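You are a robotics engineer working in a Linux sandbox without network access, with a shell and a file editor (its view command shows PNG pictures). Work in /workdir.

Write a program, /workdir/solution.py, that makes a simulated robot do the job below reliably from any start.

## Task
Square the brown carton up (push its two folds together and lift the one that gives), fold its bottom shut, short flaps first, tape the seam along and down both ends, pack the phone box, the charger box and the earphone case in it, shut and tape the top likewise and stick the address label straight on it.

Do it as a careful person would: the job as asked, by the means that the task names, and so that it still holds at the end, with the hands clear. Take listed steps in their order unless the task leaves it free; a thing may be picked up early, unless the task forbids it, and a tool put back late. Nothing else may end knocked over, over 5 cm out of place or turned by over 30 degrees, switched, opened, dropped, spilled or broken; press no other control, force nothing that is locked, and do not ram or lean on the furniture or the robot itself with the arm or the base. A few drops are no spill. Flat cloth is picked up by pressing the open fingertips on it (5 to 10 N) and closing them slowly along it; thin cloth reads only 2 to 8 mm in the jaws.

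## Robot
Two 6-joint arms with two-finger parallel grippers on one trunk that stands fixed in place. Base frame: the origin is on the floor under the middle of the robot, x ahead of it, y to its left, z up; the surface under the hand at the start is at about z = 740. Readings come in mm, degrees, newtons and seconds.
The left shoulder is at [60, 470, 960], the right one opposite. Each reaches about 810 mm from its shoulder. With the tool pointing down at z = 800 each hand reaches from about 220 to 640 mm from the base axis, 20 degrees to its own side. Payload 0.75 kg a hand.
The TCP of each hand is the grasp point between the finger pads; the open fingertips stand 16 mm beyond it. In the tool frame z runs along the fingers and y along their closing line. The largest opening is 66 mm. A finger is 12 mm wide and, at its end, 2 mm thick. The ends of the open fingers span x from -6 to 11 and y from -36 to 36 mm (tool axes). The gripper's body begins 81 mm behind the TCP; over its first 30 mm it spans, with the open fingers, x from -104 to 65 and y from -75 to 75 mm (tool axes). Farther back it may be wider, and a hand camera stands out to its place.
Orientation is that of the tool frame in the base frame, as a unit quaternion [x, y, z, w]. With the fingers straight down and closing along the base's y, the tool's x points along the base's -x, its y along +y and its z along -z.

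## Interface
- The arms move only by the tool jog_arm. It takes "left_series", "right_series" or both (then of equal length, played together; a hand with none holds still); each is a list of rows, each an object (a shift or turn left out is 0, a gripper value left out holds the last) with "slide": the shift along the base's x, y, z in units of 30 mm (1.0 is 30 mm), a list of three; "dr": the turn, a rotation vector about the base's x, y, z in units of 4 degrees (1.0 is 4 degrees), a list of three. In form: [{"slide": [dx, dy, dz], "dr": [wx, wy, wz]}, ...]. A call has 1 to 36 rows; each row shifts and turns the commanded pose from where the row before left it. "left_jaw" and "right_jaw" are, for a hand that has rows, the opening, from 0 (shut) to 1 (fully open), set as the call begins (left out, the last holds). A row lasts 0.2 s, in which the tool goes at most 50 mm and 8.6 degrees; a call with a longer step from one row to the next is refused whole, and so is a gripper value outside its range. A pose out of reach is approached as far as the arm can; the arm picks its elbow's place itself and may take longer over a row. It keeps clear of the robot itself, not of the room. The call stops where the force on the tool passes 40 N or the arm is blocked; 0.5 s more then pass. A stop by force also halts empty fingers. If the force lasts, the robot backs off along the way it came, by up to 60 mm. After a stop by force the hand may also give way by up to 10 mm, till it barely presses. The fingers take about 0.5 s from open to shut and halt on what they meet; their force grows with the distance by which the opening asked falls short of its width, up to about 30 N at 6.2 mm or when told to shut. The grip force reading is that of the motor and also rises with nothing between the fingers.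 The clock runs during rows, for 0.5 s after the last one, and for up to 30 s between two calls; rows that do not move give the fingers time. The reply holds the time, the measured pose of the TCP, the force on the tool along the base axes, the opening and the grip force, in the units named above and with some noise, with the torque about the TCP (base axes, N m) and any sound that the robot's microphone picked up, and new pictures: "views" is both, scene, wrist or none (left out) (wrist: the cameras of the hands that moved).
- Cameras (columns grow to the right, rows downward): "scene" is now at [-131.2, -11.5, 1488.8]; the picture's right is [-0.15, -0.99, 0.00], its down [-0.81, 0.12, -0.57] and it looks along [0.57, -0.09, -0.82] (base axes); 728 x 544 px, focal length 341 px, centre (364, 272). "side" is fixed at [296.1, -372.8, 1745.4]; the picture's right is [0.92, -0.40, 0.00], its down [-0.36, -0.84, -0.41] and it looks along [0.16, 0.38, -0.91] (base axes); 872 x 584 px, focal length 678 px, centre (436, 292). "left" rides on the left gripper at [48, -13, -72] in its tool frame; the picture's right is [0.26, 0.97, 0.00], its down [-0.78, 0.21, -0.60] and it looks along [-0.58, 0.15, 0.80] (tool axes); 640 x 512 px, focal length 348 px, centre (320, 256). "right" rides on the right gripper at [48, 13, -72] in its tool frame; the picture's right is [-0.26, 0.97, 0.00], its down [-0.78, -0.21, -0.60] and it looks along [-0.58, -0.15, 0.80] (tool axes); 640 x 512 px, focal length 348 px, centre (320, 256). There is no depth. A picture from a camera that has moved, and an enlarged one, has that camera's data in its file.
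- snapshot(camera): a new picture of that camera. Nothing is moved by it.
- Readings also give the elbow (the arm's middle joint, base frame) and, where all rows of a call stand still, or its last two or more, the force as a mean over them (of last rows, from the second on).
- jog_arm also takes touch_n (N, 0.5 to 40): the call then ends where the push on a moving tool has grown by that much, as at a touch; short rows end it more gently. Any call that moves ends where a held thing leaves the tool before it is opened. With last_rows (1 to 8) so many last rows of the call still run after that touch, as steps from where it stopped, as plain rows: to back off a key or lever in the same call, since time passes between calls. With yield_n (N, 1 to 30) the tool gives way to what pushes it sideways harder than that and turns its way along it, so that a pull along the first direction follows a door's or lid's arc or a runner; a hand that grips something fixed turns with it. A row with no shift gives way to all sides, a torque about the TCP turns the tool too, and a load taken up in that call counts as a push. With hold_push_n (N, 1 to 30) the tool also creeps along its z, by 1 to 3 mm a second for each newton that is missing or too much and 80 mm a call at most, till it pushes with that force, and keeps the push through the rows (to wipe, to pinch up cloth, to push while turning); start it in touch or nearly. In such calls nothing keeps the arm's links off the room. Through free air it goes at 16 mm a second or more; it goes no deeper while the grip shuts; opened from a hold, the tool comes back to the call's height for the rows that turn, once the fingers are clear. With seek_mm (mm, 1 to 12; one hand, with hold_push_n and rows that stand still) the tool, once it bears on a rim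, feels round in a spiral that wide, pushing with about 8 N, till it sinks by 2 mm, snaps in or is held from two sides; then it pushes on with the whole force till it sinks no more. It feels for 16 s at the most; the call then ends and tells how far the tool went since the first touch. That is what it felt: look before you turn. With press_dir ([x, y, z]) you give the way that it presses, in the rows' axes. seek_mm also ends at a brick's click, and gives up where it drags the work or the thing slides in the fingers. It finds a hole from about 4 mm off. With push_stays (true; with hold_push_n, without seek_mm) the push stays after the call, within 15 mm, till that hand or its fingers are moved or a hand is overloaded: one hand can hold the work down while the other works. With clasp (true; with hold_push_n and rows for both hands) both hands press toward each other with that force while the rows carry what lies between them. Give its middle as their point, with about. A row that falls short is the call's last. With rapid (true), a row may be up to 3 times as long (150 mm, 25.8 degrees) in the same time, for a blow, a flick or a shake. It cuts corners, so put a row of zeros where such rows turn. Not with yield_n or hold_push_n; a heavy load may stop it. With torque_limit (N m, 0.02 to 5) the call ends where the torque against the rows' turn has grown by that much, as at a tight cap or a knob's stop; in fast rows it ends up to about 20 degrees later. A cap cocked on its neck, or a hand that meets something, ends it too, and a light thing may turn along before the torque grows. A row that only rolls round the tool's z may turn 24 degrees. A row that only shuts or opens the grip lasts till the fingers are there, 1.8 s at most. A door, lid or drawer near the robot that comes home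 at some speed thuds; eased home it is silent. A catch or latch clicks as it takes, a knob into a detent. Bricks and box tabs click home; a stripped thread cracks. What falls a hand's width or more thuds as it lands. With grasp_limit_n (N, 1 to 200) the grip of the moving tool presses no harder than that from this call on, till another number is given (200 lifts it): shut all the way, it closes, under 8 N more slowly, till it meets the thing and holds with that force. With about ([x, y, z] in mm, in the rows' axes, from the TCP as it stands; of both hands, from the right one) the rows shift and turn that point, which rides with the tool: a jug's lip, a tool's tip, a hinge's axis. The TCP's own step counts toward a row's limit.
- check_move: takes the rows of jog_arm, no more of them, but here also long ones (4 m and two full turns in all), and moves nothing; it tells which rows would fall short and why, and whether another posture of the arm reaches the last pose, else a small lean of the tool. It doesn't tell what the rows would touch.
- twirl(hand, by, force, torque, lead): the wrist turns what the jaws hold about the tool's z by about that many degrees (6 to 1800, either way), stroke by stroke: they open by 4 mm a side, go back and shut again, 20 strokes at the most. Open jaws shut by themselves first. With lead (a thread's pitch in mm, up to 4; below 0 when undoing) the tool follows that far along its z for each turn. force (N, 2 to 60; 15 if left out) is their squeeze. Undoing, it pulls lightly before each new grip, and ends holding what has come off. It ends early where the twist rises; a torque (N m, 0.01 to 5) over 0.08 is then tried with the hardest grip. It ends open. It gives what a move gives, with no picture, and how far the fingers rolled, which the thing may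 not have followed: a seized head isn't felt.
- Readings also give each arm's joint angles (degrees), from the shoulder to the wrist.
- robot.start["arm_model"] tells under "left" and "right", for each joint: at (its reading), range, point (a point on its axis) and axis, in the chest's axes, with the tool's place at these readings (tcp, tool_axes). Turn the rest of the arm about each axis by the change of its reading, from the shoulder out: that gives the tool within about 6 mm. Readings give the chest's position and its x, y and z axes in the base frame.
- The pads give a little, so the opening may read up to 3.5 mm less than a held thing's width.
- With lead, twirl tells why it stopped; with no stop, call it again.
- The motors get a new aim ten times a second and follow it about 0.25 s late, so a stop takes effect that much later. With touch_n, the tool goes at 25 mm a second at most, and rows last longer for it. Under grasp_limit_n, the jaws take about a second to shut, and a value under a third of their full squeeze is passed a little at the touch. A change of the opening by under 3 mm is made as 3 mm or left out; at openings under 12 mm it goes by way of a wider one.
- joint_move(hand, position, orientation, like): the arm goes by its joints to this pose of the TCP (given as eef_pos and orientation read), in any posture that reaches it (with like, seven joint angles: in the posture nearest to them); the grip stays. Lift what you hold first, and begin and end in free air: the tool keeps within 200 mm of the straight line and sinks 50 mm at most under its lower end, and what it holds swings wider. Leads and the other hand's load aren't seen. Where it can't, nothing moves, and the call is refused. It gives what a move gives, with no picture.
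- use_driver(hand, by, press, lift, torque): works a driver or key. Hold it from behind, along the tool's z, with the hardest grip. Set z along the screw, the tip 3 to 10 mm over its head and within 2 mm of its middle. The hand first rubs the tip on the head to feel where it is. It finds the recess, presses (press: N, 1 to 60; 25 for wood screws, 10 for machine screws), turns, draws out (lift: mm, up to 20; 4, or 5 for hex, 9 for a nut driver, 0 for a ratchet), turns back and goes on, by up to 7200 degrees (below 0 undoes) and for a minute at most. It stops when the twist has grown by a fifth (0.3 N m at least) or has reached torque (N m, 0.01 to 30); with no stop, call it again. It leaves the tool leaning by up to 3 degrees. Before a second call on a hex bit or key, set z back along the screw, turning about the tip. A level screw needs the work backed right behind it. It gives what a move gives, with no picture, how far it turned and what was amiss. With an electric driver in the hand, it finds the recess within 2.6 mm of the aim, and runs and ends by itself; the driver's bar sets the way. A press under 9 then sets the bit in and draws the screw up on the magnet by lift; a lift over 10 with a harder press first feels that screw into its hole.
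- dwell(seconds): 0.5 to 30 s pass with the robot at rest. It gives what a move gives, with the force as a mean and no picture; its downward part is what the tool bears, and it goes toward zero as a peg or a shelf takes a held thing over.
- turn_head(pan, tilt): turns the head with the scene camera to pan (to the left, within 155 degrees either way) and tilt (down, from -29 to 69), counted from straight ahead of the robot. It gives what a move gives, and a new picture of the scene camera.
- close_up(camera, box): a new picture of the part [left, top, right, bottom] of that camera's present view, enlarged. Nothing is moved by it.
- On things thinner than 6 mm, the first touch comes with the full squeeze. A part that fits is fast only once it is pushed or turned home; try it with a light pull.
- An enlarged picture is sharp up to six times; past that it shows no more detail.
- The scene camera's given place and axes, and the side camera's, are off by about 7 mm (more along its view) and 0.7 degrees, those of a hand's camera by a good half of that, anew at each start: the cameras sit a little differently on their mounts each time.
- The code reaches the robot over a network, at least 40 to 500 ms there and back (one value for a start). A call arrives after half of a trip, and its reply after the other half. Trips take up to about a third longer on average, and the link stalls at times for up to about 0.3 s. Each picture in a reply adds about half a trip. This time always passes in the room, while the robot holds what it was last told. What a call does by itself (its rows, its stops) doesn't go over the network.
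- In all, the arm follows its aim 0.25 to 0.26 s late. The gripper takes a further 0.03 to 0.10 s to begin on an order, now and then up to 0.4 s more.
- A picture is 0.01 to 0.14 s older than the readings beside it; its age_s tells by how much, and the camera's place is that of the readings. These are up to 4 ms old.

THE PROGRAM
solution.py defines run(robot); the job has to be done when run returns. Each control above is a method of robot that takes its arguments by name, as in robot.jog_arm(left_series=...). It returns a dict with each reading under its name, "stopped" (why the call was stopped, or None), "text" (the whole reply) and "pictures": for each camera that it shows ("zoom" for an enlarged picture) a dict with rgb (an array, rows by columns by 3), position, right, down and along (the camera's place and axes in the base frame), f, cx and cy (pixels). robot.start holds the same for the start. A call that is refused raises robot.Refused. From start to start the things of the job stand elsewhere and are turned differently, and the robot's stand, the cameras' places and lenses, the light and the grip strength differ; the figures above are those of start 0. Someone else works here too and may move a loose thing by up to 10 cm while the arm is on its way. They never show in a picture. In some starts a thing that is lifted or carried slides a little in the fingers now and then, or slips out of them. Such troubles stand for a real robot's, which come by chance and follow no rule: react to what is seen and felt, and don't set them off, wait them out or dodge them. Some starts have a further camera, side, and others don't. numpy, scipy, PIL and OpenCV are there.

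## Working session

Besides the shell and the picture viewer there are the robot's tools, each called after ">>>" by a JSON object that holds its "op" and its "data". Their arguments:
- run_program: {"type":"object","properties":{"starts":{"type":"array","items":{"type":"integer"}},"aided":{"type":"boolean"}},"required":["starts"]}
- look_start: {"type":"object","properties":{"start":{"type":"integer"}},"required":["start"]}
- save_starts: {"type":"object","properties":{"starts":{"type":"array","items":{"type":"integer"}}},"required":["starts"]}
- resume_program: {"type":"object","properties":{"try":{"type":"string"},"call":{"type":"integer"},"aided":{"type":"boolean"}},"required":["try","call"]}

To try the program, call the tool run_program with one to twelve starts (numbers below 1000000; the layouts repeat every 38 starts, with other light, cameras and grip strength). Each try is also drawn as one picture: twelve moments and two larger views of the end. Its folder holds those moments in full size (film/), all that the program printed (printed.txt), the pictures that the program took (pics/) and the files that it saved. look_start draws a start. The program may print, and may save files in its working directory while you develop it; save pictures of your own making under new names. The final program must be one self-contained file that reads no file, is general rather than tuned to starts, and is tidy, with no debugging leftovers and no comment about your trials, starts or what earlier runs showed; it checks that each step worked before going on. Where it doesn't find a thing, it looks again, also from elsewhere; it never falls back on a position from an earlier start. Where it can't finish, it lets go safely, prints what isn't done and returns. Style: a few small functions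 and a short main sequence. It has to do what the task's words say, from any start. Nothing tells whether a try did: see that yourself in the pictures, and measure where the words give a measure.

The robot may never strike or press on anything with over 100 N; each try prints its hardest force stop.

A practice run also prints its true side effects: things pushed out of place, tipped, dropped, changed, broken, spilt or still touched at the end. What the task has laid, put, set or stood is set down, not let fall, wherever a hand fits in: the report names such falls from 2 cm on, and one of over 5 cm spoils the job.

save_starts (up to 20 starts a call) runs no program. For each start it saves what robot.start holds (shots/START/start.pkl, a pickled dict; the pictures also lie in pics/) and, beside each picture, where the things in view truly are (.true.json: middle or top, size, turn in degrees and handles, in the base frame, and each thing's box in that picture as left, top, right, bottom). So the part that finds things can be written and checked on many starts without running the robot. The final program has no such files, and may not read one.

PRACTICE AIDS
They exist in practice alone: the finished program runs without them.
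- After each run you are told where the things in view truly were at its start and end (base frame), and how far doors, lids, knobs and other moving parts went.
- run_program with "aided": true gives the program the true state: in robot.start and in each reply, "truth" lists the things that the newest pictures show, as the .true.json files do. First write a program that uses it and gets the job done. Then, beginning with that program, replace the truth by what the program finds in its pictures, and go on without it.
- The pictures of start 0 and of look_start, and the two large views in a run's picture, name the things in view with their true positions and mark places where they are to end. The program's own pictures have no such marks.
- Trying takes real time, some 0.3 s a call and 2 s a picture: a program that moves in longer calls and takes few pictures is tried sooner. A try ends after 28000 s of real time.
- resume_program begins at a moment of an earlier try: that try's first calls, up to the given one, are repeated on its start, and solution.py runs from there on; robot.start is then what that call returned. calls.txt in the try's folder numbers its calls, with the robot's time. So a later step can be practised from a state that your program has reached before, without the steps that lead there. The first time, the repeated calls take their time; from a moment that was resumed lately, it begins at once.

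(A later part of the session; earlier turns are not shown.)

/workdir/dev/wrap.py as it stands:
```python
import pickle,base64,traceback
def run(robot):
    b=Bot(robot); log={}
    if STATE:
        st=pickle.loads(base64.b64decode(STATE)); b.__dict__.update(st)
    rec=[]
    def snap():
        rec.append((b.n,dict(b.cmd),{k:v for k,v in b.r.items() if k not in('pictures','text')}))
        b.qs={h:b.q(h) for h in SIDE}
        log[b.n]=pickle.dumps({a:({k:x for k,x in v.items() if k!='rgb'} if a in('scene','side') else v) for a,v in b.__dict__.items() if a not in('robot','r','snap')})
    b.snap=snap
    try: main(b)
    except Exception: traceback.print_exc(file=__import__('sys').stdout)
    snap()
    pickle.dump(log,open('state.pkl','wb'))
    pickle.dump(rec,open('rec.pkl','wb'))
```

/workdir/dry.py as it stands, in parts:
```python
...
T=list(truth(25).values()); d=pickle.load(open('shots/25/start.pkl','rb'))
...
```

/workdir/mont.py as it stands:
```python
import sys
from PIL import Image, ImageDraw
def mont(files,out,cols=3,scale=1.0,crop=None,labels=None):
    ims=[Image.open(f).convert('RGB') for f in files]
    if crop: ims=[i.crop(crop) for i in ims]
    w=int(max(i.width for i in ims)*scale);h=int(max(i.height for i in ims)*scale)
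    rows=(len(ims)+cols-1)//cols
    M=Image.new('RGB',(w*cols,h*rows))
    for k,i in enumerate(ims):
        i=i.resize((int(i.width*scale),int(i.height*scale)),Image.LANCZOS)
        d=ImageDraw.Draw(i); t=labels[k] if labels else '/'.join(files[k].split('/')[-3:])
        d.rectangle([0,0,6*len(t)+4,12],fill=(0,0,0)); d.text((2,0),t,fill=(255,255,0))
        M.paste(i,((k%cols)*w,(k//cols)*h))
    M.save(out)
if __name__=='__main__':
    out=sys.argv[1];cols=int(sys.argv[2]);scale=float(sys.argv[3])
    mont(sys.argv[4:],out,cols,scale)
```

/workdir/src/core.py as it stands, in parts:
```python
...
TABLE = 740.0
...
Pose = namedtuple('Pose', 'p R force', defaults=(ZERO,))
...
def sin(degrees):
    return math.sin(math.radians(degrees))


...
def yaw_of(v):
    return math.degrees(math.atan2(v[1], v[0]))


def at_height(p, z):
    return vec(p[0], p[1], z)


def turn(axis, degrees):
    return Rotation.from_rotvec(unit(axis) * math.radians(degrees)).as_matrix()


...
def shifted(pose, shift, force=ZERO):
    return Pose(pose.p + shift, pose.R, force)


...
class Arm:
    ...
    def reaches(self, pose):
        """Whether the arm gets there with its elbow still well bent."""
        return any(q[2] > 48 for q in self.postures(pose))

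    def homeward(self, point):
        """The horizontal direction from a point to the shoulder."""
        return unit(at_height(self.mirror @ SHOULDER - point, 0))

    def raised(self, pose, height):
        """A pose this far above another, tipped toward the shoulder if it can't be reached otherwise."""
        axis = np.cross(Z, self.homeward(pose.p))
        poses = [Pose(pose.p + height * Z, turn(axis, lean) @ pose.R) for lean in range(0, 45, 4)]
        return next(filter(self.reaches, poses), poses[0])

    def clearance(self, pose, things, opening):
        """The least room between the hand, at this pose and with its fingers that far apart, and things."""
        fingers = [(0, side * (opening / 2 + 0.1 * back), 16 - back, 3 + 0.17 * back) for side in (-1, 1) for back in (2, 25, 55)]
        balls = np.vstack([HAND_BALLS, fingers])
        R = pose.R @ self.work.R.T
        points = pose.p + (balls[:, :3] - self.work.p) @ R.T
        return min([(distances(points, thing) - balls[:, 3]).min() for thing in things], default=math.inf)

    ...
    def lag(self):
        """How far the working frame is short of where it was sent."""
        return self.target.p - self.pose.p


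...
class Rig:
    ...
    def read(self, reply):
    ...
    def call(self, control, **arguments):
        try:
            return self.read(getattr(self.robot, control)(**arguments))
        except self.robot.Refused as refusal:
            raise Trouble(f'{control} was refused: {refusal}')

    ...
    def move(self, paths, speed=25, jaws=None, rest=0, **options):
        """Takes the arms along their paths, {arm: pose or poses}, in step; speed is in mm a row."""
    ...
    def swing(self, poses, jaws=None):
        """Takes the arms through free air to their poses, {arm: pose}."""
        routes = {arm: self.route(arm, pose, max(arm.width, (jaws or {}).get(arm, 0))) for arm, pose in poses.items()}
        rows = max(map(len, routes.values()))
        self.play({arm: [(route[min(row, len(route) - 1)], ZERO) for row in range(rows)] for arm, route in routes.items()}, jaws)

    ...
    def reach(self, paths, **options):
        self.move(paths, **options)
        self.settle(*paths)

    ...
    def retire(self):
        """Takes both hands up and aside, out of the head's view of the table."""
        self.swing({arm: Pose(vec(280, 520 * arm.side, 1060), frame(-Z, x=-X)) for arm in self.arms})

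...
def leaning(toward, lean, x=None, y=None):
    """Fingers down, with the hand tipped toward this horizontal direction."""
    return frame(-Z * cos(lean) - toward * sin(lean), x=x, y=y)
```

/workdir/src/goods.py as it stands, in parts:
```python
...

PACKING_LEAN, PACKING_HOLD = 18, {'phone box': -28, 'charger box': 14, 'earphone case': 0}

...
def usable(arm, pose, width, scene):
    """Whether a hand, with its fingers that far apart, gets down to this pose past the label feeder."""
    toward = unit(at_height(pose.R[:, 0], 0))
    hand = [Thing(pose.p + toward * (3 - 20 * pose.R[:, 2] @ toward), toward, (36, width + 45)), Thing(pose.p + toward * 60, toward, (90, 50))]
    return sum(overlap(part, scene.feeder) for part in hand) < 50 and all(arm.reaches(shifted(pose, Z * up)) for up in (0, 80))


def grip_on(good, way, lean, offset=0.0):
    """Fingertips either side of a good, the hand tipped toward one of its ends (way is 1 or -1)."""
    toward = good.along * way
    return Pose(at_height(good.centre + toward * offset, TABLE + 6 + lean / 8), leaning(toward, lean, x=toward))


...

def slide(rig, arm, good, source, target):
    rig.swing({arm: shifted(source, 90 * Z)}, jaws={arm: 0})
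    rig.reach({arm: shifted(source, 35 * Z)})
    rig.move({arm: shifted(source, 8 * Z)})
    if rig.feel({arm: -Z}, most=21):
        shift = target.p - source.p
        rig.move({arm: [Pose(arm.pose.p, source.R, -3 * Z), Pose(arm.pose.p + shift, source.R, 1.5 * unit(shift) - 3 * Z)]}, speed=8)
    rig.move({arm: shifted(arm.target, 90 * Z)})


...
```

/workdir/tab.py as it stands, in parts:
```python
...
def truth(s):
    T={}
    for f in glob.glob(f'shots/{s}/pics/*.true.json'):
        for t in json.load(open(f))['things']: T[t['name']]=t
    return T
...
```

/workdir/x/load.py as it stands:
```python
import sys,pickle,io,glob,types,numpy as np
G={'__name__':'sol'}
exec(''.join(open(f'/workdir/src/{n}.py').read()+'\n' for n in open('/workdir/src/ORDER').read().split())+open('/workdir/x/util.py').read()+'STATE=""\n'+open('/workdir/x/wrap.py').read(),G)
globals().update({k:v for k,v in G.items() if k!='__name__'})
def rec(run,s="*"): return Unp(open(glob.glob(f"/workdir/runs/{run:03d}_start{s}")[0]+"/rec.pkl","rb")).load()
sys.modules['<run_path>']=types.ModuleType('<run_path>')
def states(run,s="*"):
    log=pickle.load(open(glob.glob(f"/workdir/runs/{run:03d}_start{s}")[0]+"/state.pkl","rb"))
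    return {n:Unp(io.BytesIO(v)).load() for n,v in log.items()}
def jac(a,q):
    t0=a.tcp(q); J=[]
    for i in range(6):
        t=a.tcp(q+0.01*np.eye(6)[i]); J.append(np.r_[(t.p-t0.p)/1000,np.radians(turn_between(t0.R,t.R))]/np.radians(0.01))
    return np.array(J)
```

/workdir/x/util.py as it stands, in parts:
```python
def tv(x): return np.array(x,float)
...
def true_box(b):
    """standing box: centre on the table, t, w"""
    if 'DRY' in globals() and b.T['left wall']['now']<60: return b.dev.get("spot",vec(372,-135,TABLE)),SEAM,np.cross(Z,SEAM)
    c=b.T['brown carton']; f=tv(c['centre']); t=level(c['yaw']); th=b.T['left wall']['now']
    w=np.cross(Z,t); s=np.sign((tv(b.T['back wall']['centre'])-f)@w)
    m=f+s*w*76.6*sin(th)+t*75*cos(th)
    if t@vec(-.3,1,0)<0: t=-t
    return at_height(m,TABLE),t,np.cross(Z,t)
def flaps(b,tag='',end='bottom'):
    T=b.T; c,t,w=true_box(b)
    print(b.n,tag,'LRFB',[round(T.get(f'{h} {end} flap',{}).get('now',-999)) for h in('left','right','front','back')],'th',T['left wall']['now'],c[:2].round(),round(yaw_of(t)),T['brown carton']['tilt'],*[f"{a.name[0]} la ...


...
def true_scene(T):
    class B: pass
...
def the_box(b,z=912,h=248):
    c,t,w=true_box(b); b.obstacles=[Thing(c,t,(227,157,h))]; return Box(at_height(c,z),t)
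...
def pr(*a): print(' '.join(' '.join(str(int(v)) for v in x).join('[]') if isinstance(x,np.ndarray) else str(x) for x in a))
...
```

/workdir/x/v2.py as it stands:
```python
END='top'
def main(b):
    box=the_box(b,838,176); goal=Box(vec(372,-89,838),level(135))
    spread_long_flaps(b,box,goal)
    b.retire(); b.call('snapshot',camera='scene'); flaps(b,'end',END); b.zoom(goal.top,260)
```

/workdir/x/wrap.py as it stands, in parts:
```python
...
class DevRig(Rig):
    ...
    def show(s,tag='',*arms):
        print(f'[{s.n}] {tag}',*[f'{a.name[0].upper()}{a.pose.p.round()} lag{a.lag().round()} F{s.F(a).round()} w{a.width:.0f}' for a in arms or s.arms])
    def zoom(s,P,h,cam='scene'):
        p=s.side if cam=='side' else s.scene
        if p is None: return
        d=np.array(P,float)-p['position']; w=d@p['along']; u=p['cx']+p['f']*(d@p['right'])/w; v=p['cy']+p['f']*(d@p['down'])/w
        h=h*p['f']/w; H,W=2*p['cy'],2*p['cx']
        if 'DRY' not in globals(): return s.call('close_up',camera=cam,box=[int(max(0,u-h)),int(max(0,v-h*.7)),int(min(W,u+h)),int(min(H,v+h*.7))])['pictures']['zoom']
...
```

```bash
cd /workdir && cat x/util.py x/wrap.py mk.py; ls x; cat x/a2.py x/t1.py x/t2.py x/t3.py
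```

```text
def tv(x): return np.array(x,float)
def true_flat(b):
    """centre of the flat carton and the direction from its right fold to its left one"""
    w=b.T['back wall']; a=level(yaw_of(w['axis'])-90)
    return at_height(tv(w['centre'])+a*75,TABLE),a
def true_box(b):
    """standing box: centre on the table, t, w"""
    if 'DRY' in globals() and b.T['left wall']['now']<60: return b.dev.get("spot",vec(372,-135,TABLE)),SEAM,np.cross(Z,SEAM)
    c=b.T['brown carton']; f=tv(c['centre']); t=level(c['yaw']); th=b.T['left wall']['now']
    w=np.cross(Z,t); s=np.sign((tv(b.T['back wall']['centre'])-f)@w)
    m=f+s*w*76.6*sin(th)+t*75*cos(th)
    if t@vec(-.3,1,0)<0: t=-t
    return at_height(m,TABLE),t,np.cross(Z,t)
def flaps(b,tag='',end='bottom'):
    T=b.T; c,t,w=true_box(b)
    print(b.n,tag,'LRFB',[round(T.get(f'{h} {end} flap',{}).get('now',-999)) for h in('left','right','front','back')],'th',T['left wall']['now'],c[:2].round(),round(yaw_of(t)),T['brown carton']['tilt'],*[f"{a.name[0]} lag{(np.c_[t,w,Z].T@a.lag()).round()} F{norm(b.F(a)):.0f}" for a in b.arms])


Scene=namedtuple('Scene','edge mat carton gun feeder goods')
def true_scene(T):
    class B: pass
    B.T=T; lead=T.get('yellow test lead',{'centre':[325,386]})['centre']
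    goods={}
    for k in('charger box','phone box','earphone case'):
        t=T[k]; L,W,H=t['size']; goods[k]=Thing(at_height(t['centre'],TABLE),level(t['yaw']+90*(W>L)),(max(L,W),min(L,W),H))
    l=T['address label']; a=level(l['yaw']+90)
    g=T.get('blue tape gun',{'centre':[470,-500,769],'yaw':0}); G=turn(Z,g['yaw'])
    return Scene(lead[0]-85,lead[1]-116,Thing(*true_flat(B),(370,248)),Pose(tv(g['centre'])+G@vec(141.5,-50.5,0),G),[Thing(at_height(l['centre'],TABLE)+a*26,a,(120,122)),Thing(at_height(l['centre'],TABLE),a,(114,80))],goods)
def survey(b):
    b.retire(); b.call('turn_head',pan=-15,tilt=55); return true_scene(b.T)
def prelude(b):
    for i in range(1 if 'DRY' in globals() else 7):
        sc=survey(b)
        plan=plan_clearing(b,sc)
        if not plan: break
        plan[0](b,*plan[1:])
    b.dev['spot']=work_spot(sc); b.dev['scene']=sc
    return sc
def lay_flat(b):
    goal=flat_goal(b.dev['scene'])
    for i in range(6):
        c,a=true_flat(b); print('flat',c,round(yaw_of(a)),'goal',goal[1])
        if norm(c-goal)<12 and abs(wrap(yaw_of(a)-90))<5: break
        drag_flat(b,c,a,goal)
        if 'DRY' in globals(): return goal,Y
    return c,a
def true_base(b):
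    if 'DRY' in globals(): return vec(375,-200,TABLE),Y
    b.call('snapshot',camera='scene'); c=b.T['brown carton']; return at_height(tv(c['centre']),TABLE),-level(c['yaw'])
def spot(b): return b.dev['spot']
def the_box(b,z=912,h=248):
    c,t,w=true_box(b); b.obstacles=[Thing(c,t,(227,157,h))]; return Box(at_height(c,z),t)
def true_gun(b,G0):
    t=b.T['blue tape gun']; c=tv(t['centre']); h=tv(t['handles'][0])
    def res(w):
        G=Rotation.from_rotvec(w).as_matrix()@G0; hz=math.hypot(G[0,0],G[1,0])
        return np.r_[c+G@vec(-93.8,-16.9,0)-h,2*(math.degrees(math.acos(np.clip(G[2,2],-1,1)))-t['tilt']),2*hz*wrap(yaw_of(G[:,0])-t['yaw']),w*10]
    G=Rotation.from_rotvec(least_squares(res,np.zeros(3)).x).as_matrix()@G0
    return Pose(c+G@vec(141.5,-50.5,0),G)
def calib_gun(b):
    if 'DRY' in globals(): return
    h=b.right; g=true_gun(b,h.pose.R); tcp=h.tcp(h.joints); old=h.work
    h.work=Pose(tcp.R.T@(g.p-tcp.p),tcp.R.T@g.R); print('calib',h.work.p-old.p,turn_between(old.R,h.work.R))
def gsee(b,tag,box,end='bottom'):
    h=b.right; g=true_gun(b,h.pose.R); t=box.along; B=np.c_[t,np.cross(Z,t),Z]; c,t2,_=true_box(b)
    pr(b.n,tag,'r',(B.T@(g.p-box.top-2*Z)).round(),'ax',(B.T@g.R[:,2]*57.3).round()[[0,2]],'al',round(yaw_of((-g.R[2,0],-g.R[:,0]@t))),'e',(B.T@(g.p-h.pose.p)).round(),'lag',(B.T@h.lag()).round(),'box',(B.T@(c-box.top))[:2].round(),' '.join(b.heard[b.dev.get('nh',0):])); b.dev['nh']=len(b.heard)
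def pr(*a): print(' '.join(' '.join(str(int(v)) for v in x).join('[]') if isinstance(x,np.ndarray) else str(x) for x in a))
def fsee(b,tag):
    c=b.T['brown carton']; pr(b.n,tag,tv(c['centre']),c['yaw'],c['tilt'],'in',tv(b.T['inside']['top']),*[x for a in b.arms for x in (a.name[0],a.lag().round(),b.F(a).round(),round(a.width))])
import pickle,base64,traceback,sys
np.set_printoptions(precision=1,suppress=True,linewidth=220)
class DevRig(Rig):
    def __init__(s,robot):
        s.T={}; s.n=0; s.log={}; s.depth=0; s.rec=[]; s.dev={}; s.side=robot.start['pictures'].get('side'); s.scene=robot.start['pictures'].get('scene')
        Rig.__init__(s,robot)
    def read(s,r):
        if 'left_width' in r: s.r={k:v for k,v in r.items() if k not in('pictures','truth')}
        for t in r.get('truth') or []: s.T[t['name'].replace('brown carton ','')]=t
        for l in r['text'].split('\n'):
            if l.startswith('heard') and s.dev.get('hear',1) or 'out of reach' in l: print('TEXT',s.n,l[:200])
        if r.get('stopped'): print('STOP',s.n,r['stopped'][:110])
        if 'scene' in r.get('pictures',{}): s.scene=r['pictures']['scene']
        return Rig.read(s,r)
    def snap(s):
        s.log[s.n]=pickle.dumps({a:({k:x for k,x in v.items() if k!='rgb'} if a in('scene','side') and v else v) for a,v in s.__dict__.items() if a not in('robot','log','rec')})
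    def call(s,c,**k):
        s.n+=1; r=Rig.call(s,c,**k)
        s.rec.append((s.n,[(a.goal,a.joints,a.aim,a.force,a.way,a.leads) for a in s.arms]))
        if c!='jog_arm': s.snap()
        return r
    def play(s,*a,**k):
        Rig.play(s,*a,**k); s.snap()
    def F(s,a): return vec(*s.r[a.name+'_wrist_force'])
    def show(s,tag='',*arms):
        print(f'[{s.n}] {tag}',*[f'{a.name[0].upper()}{a.pose.p.round()} lag{a.lag().round()} F{s.F(a).round()} w{a.width:.0f}' for a in arms or s.arms])
    def zoom(s,P,h,cam='scene'):
        p=s.side if cam=='side' else s.scene
        if p is None: return
        d=np.array(P,float)-p['position']; w=d@p['along']; u=p['cx']+p['f']*(d@p['right'])/w; v=p['cy']+p['f']*(d@p['down'])/w
        h=h*p['f']/w; H,W=2*p['cy'],2*p['cx']
        if 'DRY' not in globals(): return s.call('close_up',camera=cam,box=[int(max(0,u-h)),int(max(0,v-h*.7)),int(min(W,u+h)),int(min(H,v+h*.7))])['pictures']['zoom']
    def carton(s,tag=''):
        T=s.T; c=T.get('brown carton',{})
        print(f'[{s.n}]',tag,'ctn',c.get('centre'),c.get('yaw'),c.get('tilt'),'th',T['left wall']['now'],' '.join(f"{''.join(w[0] if w!='back' else 'k' for w in k.split()[:2])}={t['now']:.0f}" for k,t in sorted(T.items()) if 'flap' in k and abs(t.get('now',0))>=2.5))
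class Unp(pickle.Unpickler):
    def find_class(s,m,n): return globals()[n] if m.split('.')[0] not in('numpy','builtins','collections','copyreg') else super().find_class(m,n)
def run(robot):
    import io,types
    sys.modules.setdefault(Arm.__module__,types.ModuleType(Arm.__module__))
    for k,v in list(globals().items()):
        if isinstance(v,type) and v.__module__==Arm.__module__: setattr(sys.modules[Arm.__module__],k,v)
    b=DevRig(robot)
    if STATE:
        st=Unp(io.BytesIO(base64.b64decode(STATE))).load()
        if 'cmd' in st:
            b.T=st['T']; b.n=st['n']; b.side=st['side']; b.scene=st['scene']; b.dev['old']=st
            for a in b.arms:
                p,R=st['cmd'][a.name]; a.aim=Pose(p+8*Z,R@turn(Y,0))
        else: b.__dict__.update(st)
        for a in b.arms: a.__dict__.setdefault('leads',np.array([-FRICTION,FRICTION]))
    try: main(b)
    except Exception: traceback.print_exc(file=sys.stdout,limit=-4); b.show('end')
    pickle.dump(b.log,open('state.pkl','wb')); pickle.dump(b.rec,open('rec.pkl','wb'))
#!/usr/bin/env python3
# mk.py [run:call] experiment.py : all of src/ + x/util.py + experiment + harness
import sys,pickle,base64,glob,py_compile,os
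os.chdir('/workdir'); a=sys.argv[1:]; st=''
if ':' in a[0]:
    r,c=a.pop(0).split(':'); r,_,s=r.partition('_'); d=glob.glob(f'runs/{int(r):03d}_start{s or "*"}')[0]
    log=pickle.load(open(d+'/state.pkl','rb')); c=int(c) if c else max(log)
    st=base64.b64encode(log[c]).decode(); print(d,c)
src=[f'src/{n}.py' for n in open('src/ORDER').read().split()]
open('solution.py','w').write(''.join(open(f).read()+'\n' for f in src+['x/util.py']+a)+f'STATE={st!r}\n'+open('x/wrap.py').read())
py_compile.compile('solution.py',doraise=True)
os.system('python3 dry.py')
a1.py
a2.py
f1.py
f2.py
k1.py
load.py
m1.py
p1.py
p2.py
p3.py
p4.py
s1.py
s2.py
s3.py
s4.py
sense.py
t1.py
t2.py
t3.py
util.py
v1.py
v2.py
wrap.py
END='bottom'
def main(b):
    prelude(b)
    c,a=lay_flat(b)
    squeeze_open(b,c,a); b.carton('squared')
    stand_on_top_flaps(b,*true_base(b),spot(b)); b.call('snapshot',camera='scene'); flaps(b,'S1')
    c,t,w=true_box(b); fold_short_flaps(b,Box(at_height(c,912),t)); b.zoom(c+170*Z,200)
END='bottom'
def main(b):
    L,R=b.arms; b.dev['hear']=0
    b.call('snapshot',camera='scene'); box=the_box(b,h=225); b.dev['box']=box
    b.swing({L:across_seam(box,85),R:Pose(vec(380,-400,1000),frame(-Z,x=-X))},jaws={L:66,R:66})
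    b.reach({L:across_seam(box,60)})
    b.move({L:across_seam(box,0,4)},speed=10); flaps(b,'down',END)
    b.move({L:across_seam(box,0,18)},speed=10); flaps(b,'hold',END)
    b.obstacles=[Thing(at_height(box.top,TABLE),box.along,(227,157,175))]
    b.call('snapshot',camera='scene'); gun=true_scene(b.T).gun; b.dev['gun']=gun
    take_gun(b,gun); b.show('lift',R); calib_gun(b)
    b.move({R:shifted(R.target,150*Z)}); b.show('lift',R); calib_gun(b)
    b.swing({R:on_seam(box,-190,30,-30)}); gsee(b,'swing',box); calib_gun(b)
    b.reach({R:on_seam(box,-160,-LEG,-30)}); gsee(b,'front',box); calib_gun(b)
    b.reach({R:on_seam(box,-150,-LEG,-30)}); gsee(b,'front',box)
    b.call('snapshot',camera='scene'); b.zoom(box.top-box.along*100+50*Z,250)
    if 'DRY' in globals():
        b.move({R:[on_seam(box,*a) for a in ((-125,-50,-30),(-125,12,-20),(0,12,15),(125,12,55),(125,-55,60),(125,-55,38))]})
        print(1/0 if 0 else '')
        for a in ((125,12,55),(125,-55,60)):
            q=R.nearest(on_seam(box,*a),R.goal); t=R.tcp(q); sys.stderr.write(f'{q.round()} {t.p.round()} {(t.p-200*t.R[:,2]).round()}\n')
        b.move({L:[across_seam(box,60),beside_seam(box,60),beside_seam(box)]})
END='bottom'
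def main(b):
    L,R=b.arms; box=b.dev['box']; R.load=GUN_WEIGHT
    b.move({L:across_seam(box,0,15)})
    s=Stroke(b,box); s.climb()
    b.move({L:[across_seam(box,0),across_seam(box,40)]})
    b.move({L:beside_seam(box,40)},jaws={L:0})
    b.move({L:[beside_seam(box,0,3),beside_seam(box,0,14)]},speed=12); b.show('L',L)
    s.finish()
    b.zoom(box.top+box.along*100,200)
END='bottom'
def main(b):
    L,R=b.arms; box=b.dev['box']; s=Stroke(b,box)
    s.go((141,-64,44),(161,-52,44),(166,70,30))
    b.move({L:[beside_seam(box,0),beside_seam(box,80)]})
    b.swing({L:Pose(vec(280,520,1060),frame(-Z,x=-X))})
    return_gun(b,b.dev['gun'])
    b.retire(); b.call('snapshot',camera='scene'); print(b.T['blue tape gun'],[k for k in b.T if 'tape' in k]); flaps(b,'end',END)
    b.zoom(box.top,170); b.zoom(box.top,170,'side')
```

```bash
cd /workdir && ls runs/093_start25 runs/093_start25/pics | head -40; cat z.sh hd.sh dry.py; cat runs/093_start25/printed.txt | tail; cat x/s4.py
```

```text
runs/093_start25:
calls.txt
film
film.png
pics
printed.txt
rec.pkl
solution.py
state.pkl

runs/093_start25/pics:
266_scene.json
266_scene.png
288_scene.json
288_scene.png
289_zoom.json
289_zoom.png
#!/bin/bash
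# z.sh cols scale [regex] [lastN]: montage of the last run's pictures
cd /workdir; d=${RUN:-$(ls -d runs/* | tail -1)}; rm -f tmp/a.png
f=$(ls $d/pics/*.png 2>/dev/null | grep -E "${3:-zoom}" | grep -v /000_ | tail -n ${4:-100})
[ -z "$f" ] && f=$(ls $d/film/*.png | tail -n 3)
python3 mont.py tmp/a.png $1 $2 $f
#!/bin/bash
# the part of printed.txt that the tool reply cuts off
f=$(ls -d /workdir/runs/* | tail -1)/printed.txt; n=$(wc -c < $f); [ $n -gt 2900 ] && head -c $((n-2850)) $f; echo
#!/usr/bin/env python3
"""kinematic dry run of solution.py (ideal arms): only exceptions are printed"""
import sys,io,contextlib,pickle,os
os.chdir('/workdir'); sys.path.insert(0,'.'); from tab import truth
T=list(truth(25).values()); d=pickle.load(open('shots/25/start.pkl','rb'))
G={'__name__':'sol','DRY':True}; exec(compile(open('solution.py').read(),'solution.py','exec'),G); np=G['np']; os.chdir('tmp')
class Fake:
    class Refused(Exception): pass
    start=dict(d,truth=T)
    def __getattr__(s,n): return lambda **k: dict(stopped=None,text='',pictures=dict(d['pictures'],zoom=d['pictures']['scene']))
play=G['Rig'].play; worst={}
def fake(s,tracks,*a,**k):
    for arm,t in tracks.items():
        Q=np.array([q for q,f in t]); w=worst.setdefault(arm.name,[Q.min(0),Q.max(0)]); w[0]=np.minimum(w[0],Q.min(0)); w[1]=np.maximum(w[1],Q.max(0))
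    play(s,tracks,*a,**k)
    for arm in s.arms: arm.joints=arm.goal
G['Rig'].play=fake
if G['STATE']:
    import base64
    st=G['Unp'](io.BytesIO(base64.b64decode(G['STATE']))).load()
    if 'cmd' in st:
        Fake.start=dict(Fake.start)
        for h in('left','right'): Fake.start[h+'_joint angles']=np.insert(st['qs'][h] if 'qs' in st else G['Arm'](h).postures(G['Pose'](st['cmd'][h][0]+16*st['cmd'][h][1][:,2],st['cmd'][h][1]))[0],2,0)
buf=io.StringIO()
with contextlib.redirect_stdout(buf): G['run'](Fake())
t=buf.getvalue()
if 'Traceback' in t: print(t[t.index('Traceback'):][-900:])
print('dry',*[f'{k}: {v[0].round()} .. {v[1].round()}' for k,v in worst.items()])
224 drawn LRFB [0, 0, 0, 1] th 87.5 [368. -88.] 137 90 l lag[-1. -2. -6.] F4 r lag[-1.  0. -1.] F10
229 both LRFB [0, 0, 0, 0] th 87.4 [369. -87.] 137 90 l lag[ 1. -2. -1.] F14 r lag[-2.  2. -1.] F7
230 bent LRFB [0, 0, -62, -59] th 87.4 [369. -84.] 137 90 l lag[ 2.  4. -7.] F10 r lag[-3. -3.  4.] F7
233 free LRFB [0, 0, -32, -29] th 87.4 [370. -84.] 138 90 l lag[-2. -1. -0.] F6 r lag[ 3. -1.  3.] F8
235 end LRFB [0, 0, -32, -29] th 87.4 [370. -84.] 138 90 l lag[ 0. -7.  2.] F7 r lag[-1. -0. -3.] F7
def main(b):
    L,R=b.arms
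    if not STATE: prelude(b); lay_flat(b)
    for lean,op,hov in ((32,30,0),(32,30,3),(26,30,0),(26,30,2),(26,30,4),(22,30,0),(22,30,3)):
        c,a=true_flat(b); RL=leaning(a,29,x=np.cross(Z,a)); RR=leaning(-a,lean,x=-a)
        pl,pr=Pose(c+a*190,RL),Pose(c-a*203,RR)
        def up(h): return {L:shifted(pl,Z*h),R:shifted(pr,Z*h)}
        b.move(up(70),jaws={L:0,R:op}); b.reach(up(40)); b.move(up(10),speed=15); b.feel({L:-Z,R:-Z})
        fl=R.pose.p[2]; p=Pose(R.pose.p+Z*max(hov,.5),RR)
        b.move({R:p}); b.move({R:shifted(p,a*((L.pose.p-p.p)@a-362))},speed=6)
        p=Pose(R.pose.p,RR); out=[f'lean{lean} hov{hov} floor{fl:.1f} z{p.p[2]:.1f} gap{(L.pose.p-p.p)@a:.1f} |']
        for F,h in ((10,0),(13,8),(13,18),(17,18),(21,18),(25,18),(29,18)):
            p=shifted(p,a*((R.pose.p-p.p)@a))
            b.move({R:shifted(p,Z*h,a*F)},speed=4); out.append(f"{F}: {b.T['left wall']['now']:.1f},{R.lag()@a:.0f},{norm(b.F(R)):.0f},{norm(b.F(L)):.0f}")
            if R.lag()@a<-9 or b.T['left wall']['now']>6: break
        print(*out)
        b.move({R:[shifted(p,Z*5,a*5),shifted(p,Z*3),shifted(p,-a*15+Z*5)]},speed=5); b.move({L:shifted(L.pose,Z*30+a*8),R:shifted(p,-a*15+Z*30)})
```

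```bash
cd /workdir && python3 -c "
import json,glob
f=sorted(glob.glob('shots/25/pics/*scene*.true.json'))[0]
d=json.load(open(f))
for t in (d if isinstance(d,list) else d.get('things',d)): print(t)
"
```

```text
{'name': 'brown carton', 'centre': [430.0, -145.0, 742.0], 'size': [220.0, 96.0, 4.0], 'yaw': -90.0, 'tilt': 0, 'foot_top_z': [740.0, 743.0]}
{'name': 'phone box', 'centre': [320.0, 80.0, 757.0], 'size': [140.0, 58.0, 34.0], 'yaw': -88.0, 'tilt': 0, 'foot_top_z': [740.0, 774.0], 'box': [242, 234, 299, 272]}
{'name': 'brown carton inside', 'top': [388.0, -145.0, 818.0], 'size': [208.0, 138.0], 'yaw': -90.0}
{'name': 'charger box', 'centre': [396.0, 152.0, 757.0], 'size': [50.0, 75.0, 34.0], 'yaw': 4.0, 'tilt': 0, 'foot_top_z': [740.0, 774.0], 'box': [224, 225, 257, 254]}
{'name': 'earphone case', 'centre': [604.0, -40.0, 752.0], 'size': [46.0, 58.0, 24.0], 'yaw': -114.0, 'tilt': 0, 'foot_top_z': [740.0, 764.0], 'box': [278, 164, 294, 181]}
{'name': 'address label', 'centre': [585.0, 80.0, 815.0], 'size': [76.0, 114.0, 0.0], 'yaw': -90.0, 'tilt': 0, 'foot_top_z': [814.0, 816.0], 'box': [230, 156, 261, 190]}
{'name': 'brown carton back wall', 'centre': [430.0, -295.0, 751.0], 'moves': 'turns', 'axis': [-1.0, 0.0, 0.0], 'pivot': [430.0, -405.0, 749.0], 'now': 178.0, 'shut_open': [90.0, 0.0], 'box': [340, 168, 415, 210]}
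{'name': 'brown carton back top flap', 'centre': [516.0, -295.0, 751.0], 'handles': [[546.0, -295.0, 751.0]], 'moves': 'turns', 'axis': [0.0, 1.0, 0.0], 'pivot': [478.0, -295.0, 751.0], 'now': 0.0, 'shut_open': [90.0, 0.0], 'box': [333, 153, 401, 187]}
{'name': 'brown carton back bottom flap', 'centre': [344.0, -295.0, 751.0], 'handles': [[314.0, -331.0, 751.0]], 'moves': 'turns', 'axis': [0.0, -1.0, 0.0], 'pivot': [382.0, -295.0, 751.0], 'now': 0.0, 'shut_open': [90.0, 0.0], 'box': [352, 189, 424, 229]}
{'name': 'brown carton front top flap', 'centre': [516.0, -145.0, 742.0], 'handles': [[546.0, -145.0, 742.0]], 'moves': 'turns', 'axis': [0.0, -1.0, 0.0], 'pivot': [478.0, -145.0, 742.0], 'now': 0.0, 'shut_open': [90.0, 0.0]}
{'name': 'brown carton left wall', 'centre': [430.0, -110.0, 748.0], 'moves': 'turns', 'axis': [-1.0, 0.0, 0.0], 'pivot': [430.0, -185.0, 749.0], 'now': 2.0, 'shut_open': [90.0, 0.0], 'box': [296, 188, 350, 225]}
{'name': 'brown carton left top flap', 'centre': [512.0, -110.0, 748.0], 'handles': [[542.0, -110.0, 748.0]], 'moves': 'turns', 'axis': [0.0, 1.0, -0.03], 'pivot': [474.0, -110.0, 748.0], 'now': 0.0, 'shut_open': [90.0, 0.0], 'box': [291, 172, 339, 202]}
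{'name': 'brown carton front bottom flap', 'centre': [344.0, -145.0, 742.0], 'handles': [[314.0, -109.0, 742.0]], 'moves': 'turns', 'axis': [0.0, 1.0, 0.0], 'pivot': [382.0, -145.0, 742.0], 'now': 0.0, 'shut_open': [90.0, 0.0], 'box': [313, 211, 380, 246]}
{'name': 'brown carton left bottom flap', 'centre': [348.0, -110.0, 748.0], 'handles': [[318.0, -134.0, 749.0]], 'moves': 'turns', 'axis': [0.0, -1.0, 0.03], 'pivot': [386.0, -110.0, 748.0], 'now': 0.0, 'shut_open': [90.0, 0.0], 'box': [305, 209, 358, 245]}
{'name': 'blue tape gun', 'centre': [464.0, -543.0, 769.0], 'size': [307.0, 125.0, 58.0], 'yaw': 5.0, 'tilt': 0, 'foot_top_z': [740.0, 798.0], 'handles': [[372.0, -568.0, 769.0]], 'box': [416, 116, 477, 189]}
{'name': 'yellow test lead', 'centre': [325.0, 336.0, 743.0], 'corners': [[303.0, 452.0, 746.0], [308.0, 240.0, 742.0], [344.0, 238.0, 742.0], [347.0, 452.0, 746.0]], 'top_z': 746.0, 'box': [136, 265, 220, 305]}
```

```bash
cd /workdir && python3 - <<'E'
s=open('src/goods.py').read()
a=s.index('def grip_on'); b=s.index('def slide')
new='''def grip_on(good, way, lean):
    """Fingertips either side of a good, the hand tipped toward one of its ends (way is 1 or -1)."""
    toward = good.along * way
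    return Pose(at_height(good.centre, TABLE + max(6 + lean / 8, good.size[2] - 18)), leaning(toward, lean, x=toward))


def ways_to_grip(arm, good, scene, lean):
    ways = sorted((1, -1), key=lambda way: -way * good.along @ arm.homeward(good.centre))
    return [way for way in ways if usable(arm, grip_on(good, way, lean), good.size[1] + 16, scene)]


def packing_grip(rig, good, scene):
    """A hand and its grip for lowering this good into the carton; None if it can't be had where the good lies."""
    for lean in (20, 30, 38):
        for arm in rig.arms:
            for way in ways_to_grip(arm, good, scene, lean):
                grip = grip_on(good, way, lean)
                if arm.clearance(grip, rig.obstacles, 66) > 10 and arm.reaches(arm.raised(grip, OVER_FLAPS - grip.p[2])):
                    return arm, grip
    return None


def take(rig, arm, good, pose):
    """Picks a good up; tells whether it is in the hand."""
    width = good.size[1]
    rig.swing({arm: arm.raised(pose, 130)}, jaws={arm: width + 20})
    rig.reach({arm: shifted(pose, Z * 35)})
    rig.move({arm: pose}, speed=10); rig.show('at good', arm)
    rig.grip(arm, 0, grasp_limit_n=18)
    rig.move({arm: shifted(pose, 60 * Z)}, speed=15); rig.show('lifted', arm)
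    return abs(arm.width - width) < 7


def carry(rig, arm, good, source, target):
    if take(rig, arm, good, source):
        rig.swing({arm: shifted(target, 60 * Z)})
        rig.reach({arm: shifted(target, 30 * Z)})
        rig.move({arm: shifted(target, -2 * Z)}, speed=8); rig.show('put', arm)
        rig.grip(arm, good.size[1] + 14, grasp_limit_n=200)
        rig.move({arm: arm.raised(target, 100)})


def stow(rig, arm, box, name, good, grip):
    """Lowers the held good into the carton, with the hand slanted so that it fits between the flaps."""
    aside, floor = STOWAGE[name]
    toward, width = box.along * arm.side, good.size[1]

    def pose(part, height):
        slant = -0.43 * aside * part
        p = at_height(box.top, height + grip.p[2] - TABLE + width / 2 * abs(sin(slant)))
        return Pose(p + np.cross(box.along, Z) * aside * part - toward * 5, turn(box.along, slant) @ leaning(toward, 20, x=toward))

    inside = [pose(0.3, box.top[2] + 20), pose(0.5, box.top[2] - 16), pose(1, max(floor + 10, FLOOR + 46)), pose(1, floor + 3)]
    above = arm.raised(inside[0], OVER_FLAPS - inside[0].p[2])
    rig.move({arm: arm.raised(grip, OVER_FLAPS - grip.p[2])})
    rig.swing({arm: above}); psee(rig,'above',name,box,arm)
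    rig.reach({arm: inside[0]}, speed=15); psee(rig,'0',name,box,arm)
    for k in (1,2,3):
        rig.move({arm: inside[k]}, speed=8); psee(rig,k,name,box,arm)
    rig.grip(arm, width + 8, grasp_limit_n=200); psee(rig,'open',name,box,arm)
    rig.move({arm: inside[-2::-1] + [above]}, speed=12); psee(rig,'out',name,box,arm)


'''
s=s[:a]+new+s[b:]
s=s.replace("PACKING_LEAN, PACKING_HOLD = 18, {'phone box': -28, 'charger box': 14, 'earphone case': 0}","""FLOOR, OVER_FLAPS = TABLE + 8, TABLE + 220
# Where each good goes in the carton: how far beyond the seam, and at what height it comes to rest.
STOWAGE = {'phone box': (34, FLOOR), 'charger box': (-37, FLOOR), 'earphone case': (30, FLOOR + 34)}""")
open('src/goods.py','w').write(s)
open('x/util.py','a').write('''def psee(b,tag,name,box,arm):
    g=b.T[name]; c,t,w=true_box(b); B=np.c_[t,-w,Z]
    pr(b.n,tag,name[:5],B.T@(tv(g['centre'])-c+TABLE*Z),'tilt',g['tilt'],'box',(B.T@(c-box.top))[:2].round(),round(yaw_of(t)),'LRFB',[round(b.T[f'{h} top flap']['now']) for h in('left','right','front','back')],'lag',(B.T@arm.lag()).round(),round(arm.width))
def open_box(b):
    b.call('snapshot',camera='scene'); box=the_box(b,838,176); b.obstacles=[b.obstacles[0]._replace(size=(227,230,176))]; return box
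''')
open('x/g1.py','w').write('''END='top'
def main(b):
    for name in STOWAGE:
        box=open_box(b); sc=true_scene(b.T); good=sc.goods[name]
        r=packing_grip(b,good,sc)
        if not r: print('no grip',name,good); break
        arm,grip=r; print(name,arm.name,grip.p,grip.R[:,2])
        take(b,arm,good,grip)
        stow(b,arm,box,name,good,grip)
        b.retire()
    b.call('snapshot',camera='scene'); b.zoom(box.top,200); b.zoom(box.top,200,'side')
''')
E
./mk.py 93:235 x/g1.py
```

```text
dry left: [-13. -25.  42. -24.  24. -74.] .. [ 65.  60. 120.  35.  94.  29.] right: [-13. -25. 112.   0.  94. -13.] .. [-13. -25. 112.   0.  94. -13.]
runs/093_start25 235
```

>>> {"op": "resume_program", "data": {"try": "093_start25", "call": 235, "aided": true}}

```text
start 25: the program ran to its end; ended at 658 s after 45 calls; force stops 0; side effects: none; picture: runs/094_start25/film.png
truly, at the start (base frame, mm): brown carton middle [430.0, -145.0, 742.0], turned -90.0 degrees; phone box middle [320.0, 80.0, 757.0], turned -88.0 degrees; brown carton inside top [388.0, -145.0, 818.0], turned -90.0 degrees; charger box middle [396.0, 152.0, 757.0], turned 4.0 degrees; earphone case middle [604.0, -40.0, 752.0], turned -114.0 degrees; address label middle [585.0, 80.0, 815.0], turned -90.0 degrees; brown carton back wall middle [430.0, -295.0, 751.0], turned to 178.0 degrees (shut 90.0, open 0.0); brown carton back top flap middle [516.0, -295.0, 751.0], turned to 0.0 degrees (shut 90.0, open 0.0); brown carton back bottom flap middle [344.0, -295.0, 751.0], turned to 0.0 degrees (shut 90.0, open 0.0); brown carton front top flap middle [516.0, -145.0, 742.0], turned to 0.0 degrees (shut 90.0, open 0.0); brown carton left wall middle [430.0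, -110.0, 748.0], turned to 2.0 degrees (shut 90.0, open 0.0); brown carton left top flap middle [512.0, -110.0, 748.0], turned to 0.0 degrees (shut 90.0, open 0.0); brown carton front bottom flap middle [344.0, -145.0, 742.0], turned to 0.0 degrees (shut 90.0, open 0.0); brown carton left bottom flap middle [348.0, -110.0, 748.0], turned to 0.0 degrees (shut 90.0, open 0.0); blue tape gun middle [464.0, -543.0, 769.0], turned 5.0 degrees; yellow test lead middle [325.0, 336.0, 743.0]
truly, at the end (base frame, mm): brown carton middle [321.0, -143.0, 790.0], turned 138.0 degrees; phone box middle [402.0, -58.0, 764.0], turned -43.0 degrees; brown carton inside top [373.0, -86.0, 748.0], turned 138.0 degrees; charger box middle [351.0, -117.0, 763.0], turned 49.0 degrees; earphone case middle [604.0, -40.0, 752.0], turned -114.0 degrees; address label middle [585.0, 80.0, 815.0], turned -90.0 degrees; yellow banana plug middle [303.0, 483.0, 746.0], turned 0.0 degrees; yellow banana plug middle [347.0, 483.0, 746.0], turned 0.0 degrees; white usb plug middle [408.0, 481.0, 744.0], turned 0.0 degrees; blue tape gun middle [466.0, -545.0, 769.0], turned 7.0 degrees; white usb plug middle [452.0, 481.0, 744.0], turned 0.0 degrees; yellow test lead middle [325.0, 336.0, 743.0]; white test lead middle [430.0, 339.0, 742.0]; brown carton front top flap middle [308.0, -158.0, 870.0], turned to -31.9 degrees (shut 90.0, open 0.0); bench meter middle [600.0, 600.0, 790.0], turned -90.0 degrees
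truly, parts that move: brown carton back wall turns from 90 (shut) to 0 (open) degrees: 178 at the start, 92.5 to 178 on the way, 92.6 at the end; brown carton back top flap turns from 90 (shut) to 0 (open) degrees: 0 at the start, -58.8 to 1.1 on the way, -28.8 at the end; brown carton back bottom flap turns from 90 (shut) to 0 (open) degrees: 0 at the start, 0 to 90.3 on the way, 90.2 at the end; brown carton front top flap turns from 90 (shut) to 0 (open) degrees: 0 at the start, -61.9 to 0.1 on the way, -31.9 at the end; brown carton left wall turns from 90 (shut) to 0 (open) degrees: 2 at the start, 2 to 87.5 on the way, 87.4 at the end; brown carton left top flap turns from 90 (shut) to 0 (open) degrees: 0 at the start, 0 to 0 on the way, -0 at the end; brown carton front bottom flap turns from 90 (shut) to 0 (open) degrees: 0 at the start, 0 to 90.3 on the way, 90.2 at the end; brown carton left bottom flap turns from 90 (shut) to 0 (open) degrees: 0 at the start, 0 to 90.2 on the way, 89.9 at the end
phone box left [314. 147. 756.] [ 0.  -0.3 -0.9]
[242] at good L[315. 145. 755.] lag[-1.  2.  1.] F[ 0. -1.  4.] w66
[244] lifted L[311. 148. 813.] lag[ 3. -1.  3.] F[ 0. -1. -8.] w57
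246 above phone [0 10 957] tilt 11 box [0 0] 138 LRFB [0, 0, -32, -29] lag [-3 1 5] 57
249 0 phone [-4 10 879] tilt 6 box [0 0] 138 LRFB [0, 0, -32, -29] lag [1 1 0] 57
250 1 phone [-4 16 852] tilt 9 box [0 0] 138 LRFB [0, 0, -32, -29] lag [2 2 -6] 57
251 2 phone [-4 33 826] tilt 15 box [0 0] 138 LRFB [0, 0, -32, -29] lag [1 1 -4] 57
252 3 phone [-5 31 785] tilt 16 box [0 0] 138 LRFB [0, 0, -32, -29] lag [2 2 -7] 57
253 open phone [-6 33 764] tilt 0 box [0 1] 138 LRFB [0, 0, -32, -29] lag [1 2 -3] 66
254 out phone [-6 33 764] tilt 0 box [0 1] 138 LRFB [0, 0, -32, -29] lag [1 1 -5] 66
charger box left [396. 152. 756.] [ 0.  -0.3 -0.9]
[262] at good L[400. 152. 755.] lag[-4. -0.  1.] F[ 1. -2.  4.] w66
[264] lifted L[398. 154. 813.] lag[-2. -2.  3.] F[ 1. -1. -7.] w49
266 above charg [-5 -11 961] tilt 11 box [0 0] 138 LRFB [0, 0, -32, -29] lag [-2 2 4] 49
270 0 charg [-7 -9 878] tilt 4 box [0 0] 138 LRFB [0, 0, -32, -29] lag [0 1 3] 49
271 1 charg [-9 -14 848] tilt 7 box [0 0] 138 LRFB [0, 0, -32, -29] lag [2 -3 -3] 49
272 2 charg [-9 -33 822] tilt 15 box [0 0] 138 LRFB [0, 0, -32, -29] lag [3 -2 -3] 49
273 3 charg [-8 -32 779] tilt 15 box [0 0] 138 LRFB [0, 0, -32, -29] lag [2 -3 -2] 49
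274 open charg [-8 -37 763] tilt 3 box [0 -1] 138 LRFB [0, 0, -32, -29] lag [1 -2 -1] 58
275 out charg [-8 -37 763] tilt 3 box [0 -1] 138 LRFB [0, 0, -32, -29] lag [2 0 0] 58
no grip earphone case Thing(centre=array([604., -40., 740.]), along=array([ 0.9, -0.4,  0. ]), size=(58.0, 46.0, 24.0))
```

```bash
cd /workdir && cat tmp/park.py tab.py
```

```text
exec(open('/workdir/x/load.py').read())
sys.path.insert(0,'/workdir'); from tab import truth
import time
class R: left,right=arms=Arm('left'),Arm('right')
S=.33; W,H=int(960*S),int(560*S); tiles=[]
def apply(sc,p):
    k=[k for k,g in sc.goods.items() if g is p[2]][0]; g=p[2]
    sc.goods[k]=Thing(at_height(p[4].p,TABLE),unit(at_height(p[4].R[:,0],0)) if p[0] is carry else g.along,g.size); return k[0]+('' if p[0] is carry else '~')+p[1].name[0].upper()
for s in range(38):
    T={k.replace('brown carton ',''):v for k,v in truth(s).items()}
    if 'back wall' not in T:
        c=T['brown carton']; T['back wall']={'axis':level(c['yaw']-90),'centre':tv(c['centre'])+150*level(c['yaw'])}
    sc=true_scene(T); use=zones_in_use(sc); im=np.full((H,W,3),255,np.uint8)
    px=lambda P:np.int32(np.c_[(340-P[:,1])*S,(760-P[:,0])*S])
    for u in use: cv2.fillPoly(im,[px(outline(u))],(200,225,240))
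    for f in sc.feeder: cv2.polylines(im,[px(outline(f))],True,0)
    cols={'charger box':(0,130,255),'phone box':(130,130,130),'earphone case':(0,170,0)}
    for k,g in sc.goods.items(): cv2.polylines(im,[px(outline(g))],True,cols[k])
    log=[]; t0=time.time()
    for i in range(7):
        p=plan_clearing(R,sc)
        if not p: break
        log.append(apply(sc,p))
    bad=[(k,round(overlap(g,use))) for k,g in sc.goods.items() if overlap(g,use)>20]
    for k,g in sc.goods.items(): cv2.fillPoly(im,[px(outline(g))],cols[k])
    box=Thing(work_spot(sc),SEAM,(227,157)); sc=sc._replace(carton=box); zone=[box._replace(size=(260,260))]; log.append('|')
    for i in range(12):
        ready=[k for k in sc.goods if k!='earphone case' or 'phone box' not in sc.goods]
        k=next((k for k in ready if packing_grip(R,k,sc.goods[k],sc)),None)
        if k: del sc.goods[k]; log.append(k[0].upper()); continue
        p=next(filter(None,(plan_shift(R,k,sc,zone,lambda pl:packing_grip(R,k,pl._replace(centre=pl.centre-10*R.right.homeward(pl.centre)),sc)) for k in ready)),None)
        if not p: break
        log.append(apply(sc,p))
        for k,g in sc.goods.items():
            if g.centre[:2].tolist()==p[4].p[:2].tolist(): cv2.polylines(im,[px(outline(g))],True,(255,0,0))
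    print(s,*log,*bad,*sc.goods,round(time.time()-t0),end=' ;  ')
    cv2.polylines(im,[px(np.array([[sc.edge,-600],[sc.edge,sc.mat],[750,sc.mat]]))],False,0); cv2.polylines(im,[px(outline(box))],True,0)
    cv2.putText(im,f'{s}',(W-30,15),0,.45,(0,0,0),1); im[0]=im[:,0]=100; tiles.append(im)
tiles+=[tiles[0]*0]*2
cv2.imwrite('/workdir/tmp/a.png',np.vstack([np.hstack(tiles[i:i+5]) for i in range(0,40,5)]))
import json,glob,pickle,numpy as np
def truth(s):
    T={}
    for f in glob.glob(f'shots/{s}/pics/*.true.json'):
        for t in json.load(open(f))['things']: T[t['name']]=t
    return T
if __name__=='__main__':
  for s in range(38):
    T=truth(s)
    for n in ['blue tape gun','brown carton','dust brush']:
        if n in T:
            t=dict(T[n]); t.pop('box',None); t.pop('name'); print(s,n,t)
```

```bash
cd /workdir && cat x/load.py | head -20; python3 - <<'E'
import sys; sys.path.insert(0,'.')
from tab import truth
for s in range(38):
    T=truth(s)
    f=lambda k:(lambda t:f"({t['centre'][0]:.0f},{t['centre'][1]:.0f};{t['yaw']:.0f})")(T[k]) if k in T else '-'
    print(s,'P',f('phone box'),'C',f('charger box'),'E',f('earphone case'),'L',f('address label'))
E
```

```text
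import sys,pickle,io,glob,types,numpy as np
G={'__name__':'sol'}
exec(''.join(open(f'/workdir/src/{n}.py').read()+'\n' for n in open('/workdir/src/ORDER').read().split())+open('/workdir/x/util.py').read()+'STATE=""\n'+open('/workdir/x/wrap.py').read(),G)
globals().update({k:v for k,v in G.items() if k!='__name__'})
def rec(run,s="*"): return Unp(open(glob.glob(f"/workdir/runs/{run:03d}_start{s}")[0]+"/rec.pkl","rb")).load()
sys.modules['<run_path>']=types.ModuleType('<run_path>')
def states(run,s="*"):
    log=pickle.load(open(glob.glob(f"/workdir/runs/{run:03d}_start{s}")[0]+"/state.pkl","rb"))
    return {n:Unp(io.BytesIO(v)).load() for n,v in log.items()}
def jac(a,q):
    t0=a.tcp(q); J=[]
    for i in range(6):
        t=a.tcp(q+0.01*np.eye(6)[i]); J.append(np.r_[(t.p-t0.p)/1000,np.radians(turn_between(t0.R,t.R))]/np.radians(0.01))
    return np.array(J)
0 P (328,123;-90) C (413,190;-1) E (442,81;-47) L (587,176;-54)
1 P (320,109;-91) C (411,189;90) E (487,89;59) L (611,140;-71)
2 P (354,132;-112) C (511,186;-168) E (473,65;96) L (629,101;-61)
3 P (313,61;-97) C (404,64;92) E (502,84;42) L (591,87;-91)
4 P (349,200;-137) C (480,216;-115) E (480,74;12) L (616,122;-87)
5 P (297,137;84) C (415,207;-87) E (478,84;155) L (604,146;-95)
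6 P (396,95;29) C (507,-89;143) E (361,210;-65) L (585,89;-86)
7 P (307,148;-93) C (534,250;63) E (401,192;71) L (629,109;-72)
8 P (405,-26;-9) C (395,120;35) E (499,131;18) L (558,1;-78)
9 P (322,185;-105) C (441,238;64) E (444,109;170) L (625,103;-91)
10 P (310,160;-102) C (456,138;-4) E (571,236;51) L (583,108;-89)
11 P (334,153;-175) C (506,230;85) E (329,42;42) L (561,123;-90)
12 P (304,194;-86) C (416,84;-28) E (504,57;77) L (585,130;-90)
13 P (314,112;102) C (349,233;100) E (421,101;-113) L (561,189;-114)
14 P (355,123;60) C (478,106;65) E (563,-36;102) L (610,115;-83)
15 P (309,155;-82) C (494,137;31) E (297,31;95) L (590,89;-87)
16 P (319,158;-105) C (437,48;81) E (429,203;58) L (593,107;-76)
17 P (331,81;-64) C (450,104;-49) E (599,138;57) L (556,3;-100)
18 P (358,149;-73) C (477,194;89) E (486,112;58) L (625,133;-60)
19 P (420,130;-88) C (480,246;89) E (592,250;88) L (685,130;-90)
20 P (372,145;-94) C (516,136;-115) E (520,56;-98) L (635,80;-90)
21 P (320,119;-92) C (418,133;-36) E (635,-77;155) L (608,164;-89)
22 P (374,99;-13) C (511,106;5) E (399,-17;113) L (585,30;-90)
23 P (318,188;-82) C (427,219;-160) E (611,219;-71) L (522,107;-100)
24 P (345,115;-62) C (489,249;-88) E (462,75;-79) L (562,104;-94)
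25 P (320,80;-88) C (396,152;4) E (604,-40;-114) L (585,80;-90)
26 P (431,181;171) C (591,196;13) E (507,46;131) L (635,80;-90)
27 P (290,133;-88) C (406,201;-83) E (425,100;153) L (523,217;-94)
28 P (362,214;176) C (518,89;166) E (521,-24;-119) L (617,109;-72)
29 P (358,114;-59) C (485,169;49) E (539,31;-30) L (635,80;-90)
30 P (320,80;-88) C (402,164;-168) E (484,23;-91) L (585,80;-90)
31 P (328,184;-99) C (446,189;3) E (453,81;61) L (632,129;-61)
32 P (300,102;-94) C (387,175;-155) E (493,224;-84) L (582,89;-94)
33 P (314,154;-84) C (450,189;-95) E (429,107;-154) L (561,208;-115)
34 P (320,30;-88) C (433,0;-85) E (607,-78;124) L (585,30;-90)
35 P (354,110;-106) C (555,18;-12) E (452,-16;-83) L (653,78;-72)
36 P (310,105;-91) C (466,160;110) E (405,70;170) L (604,99;-119)
37 P (378,0;-73) C (358,125;-104) E (489,41;-140) L (620,63;-99)
```

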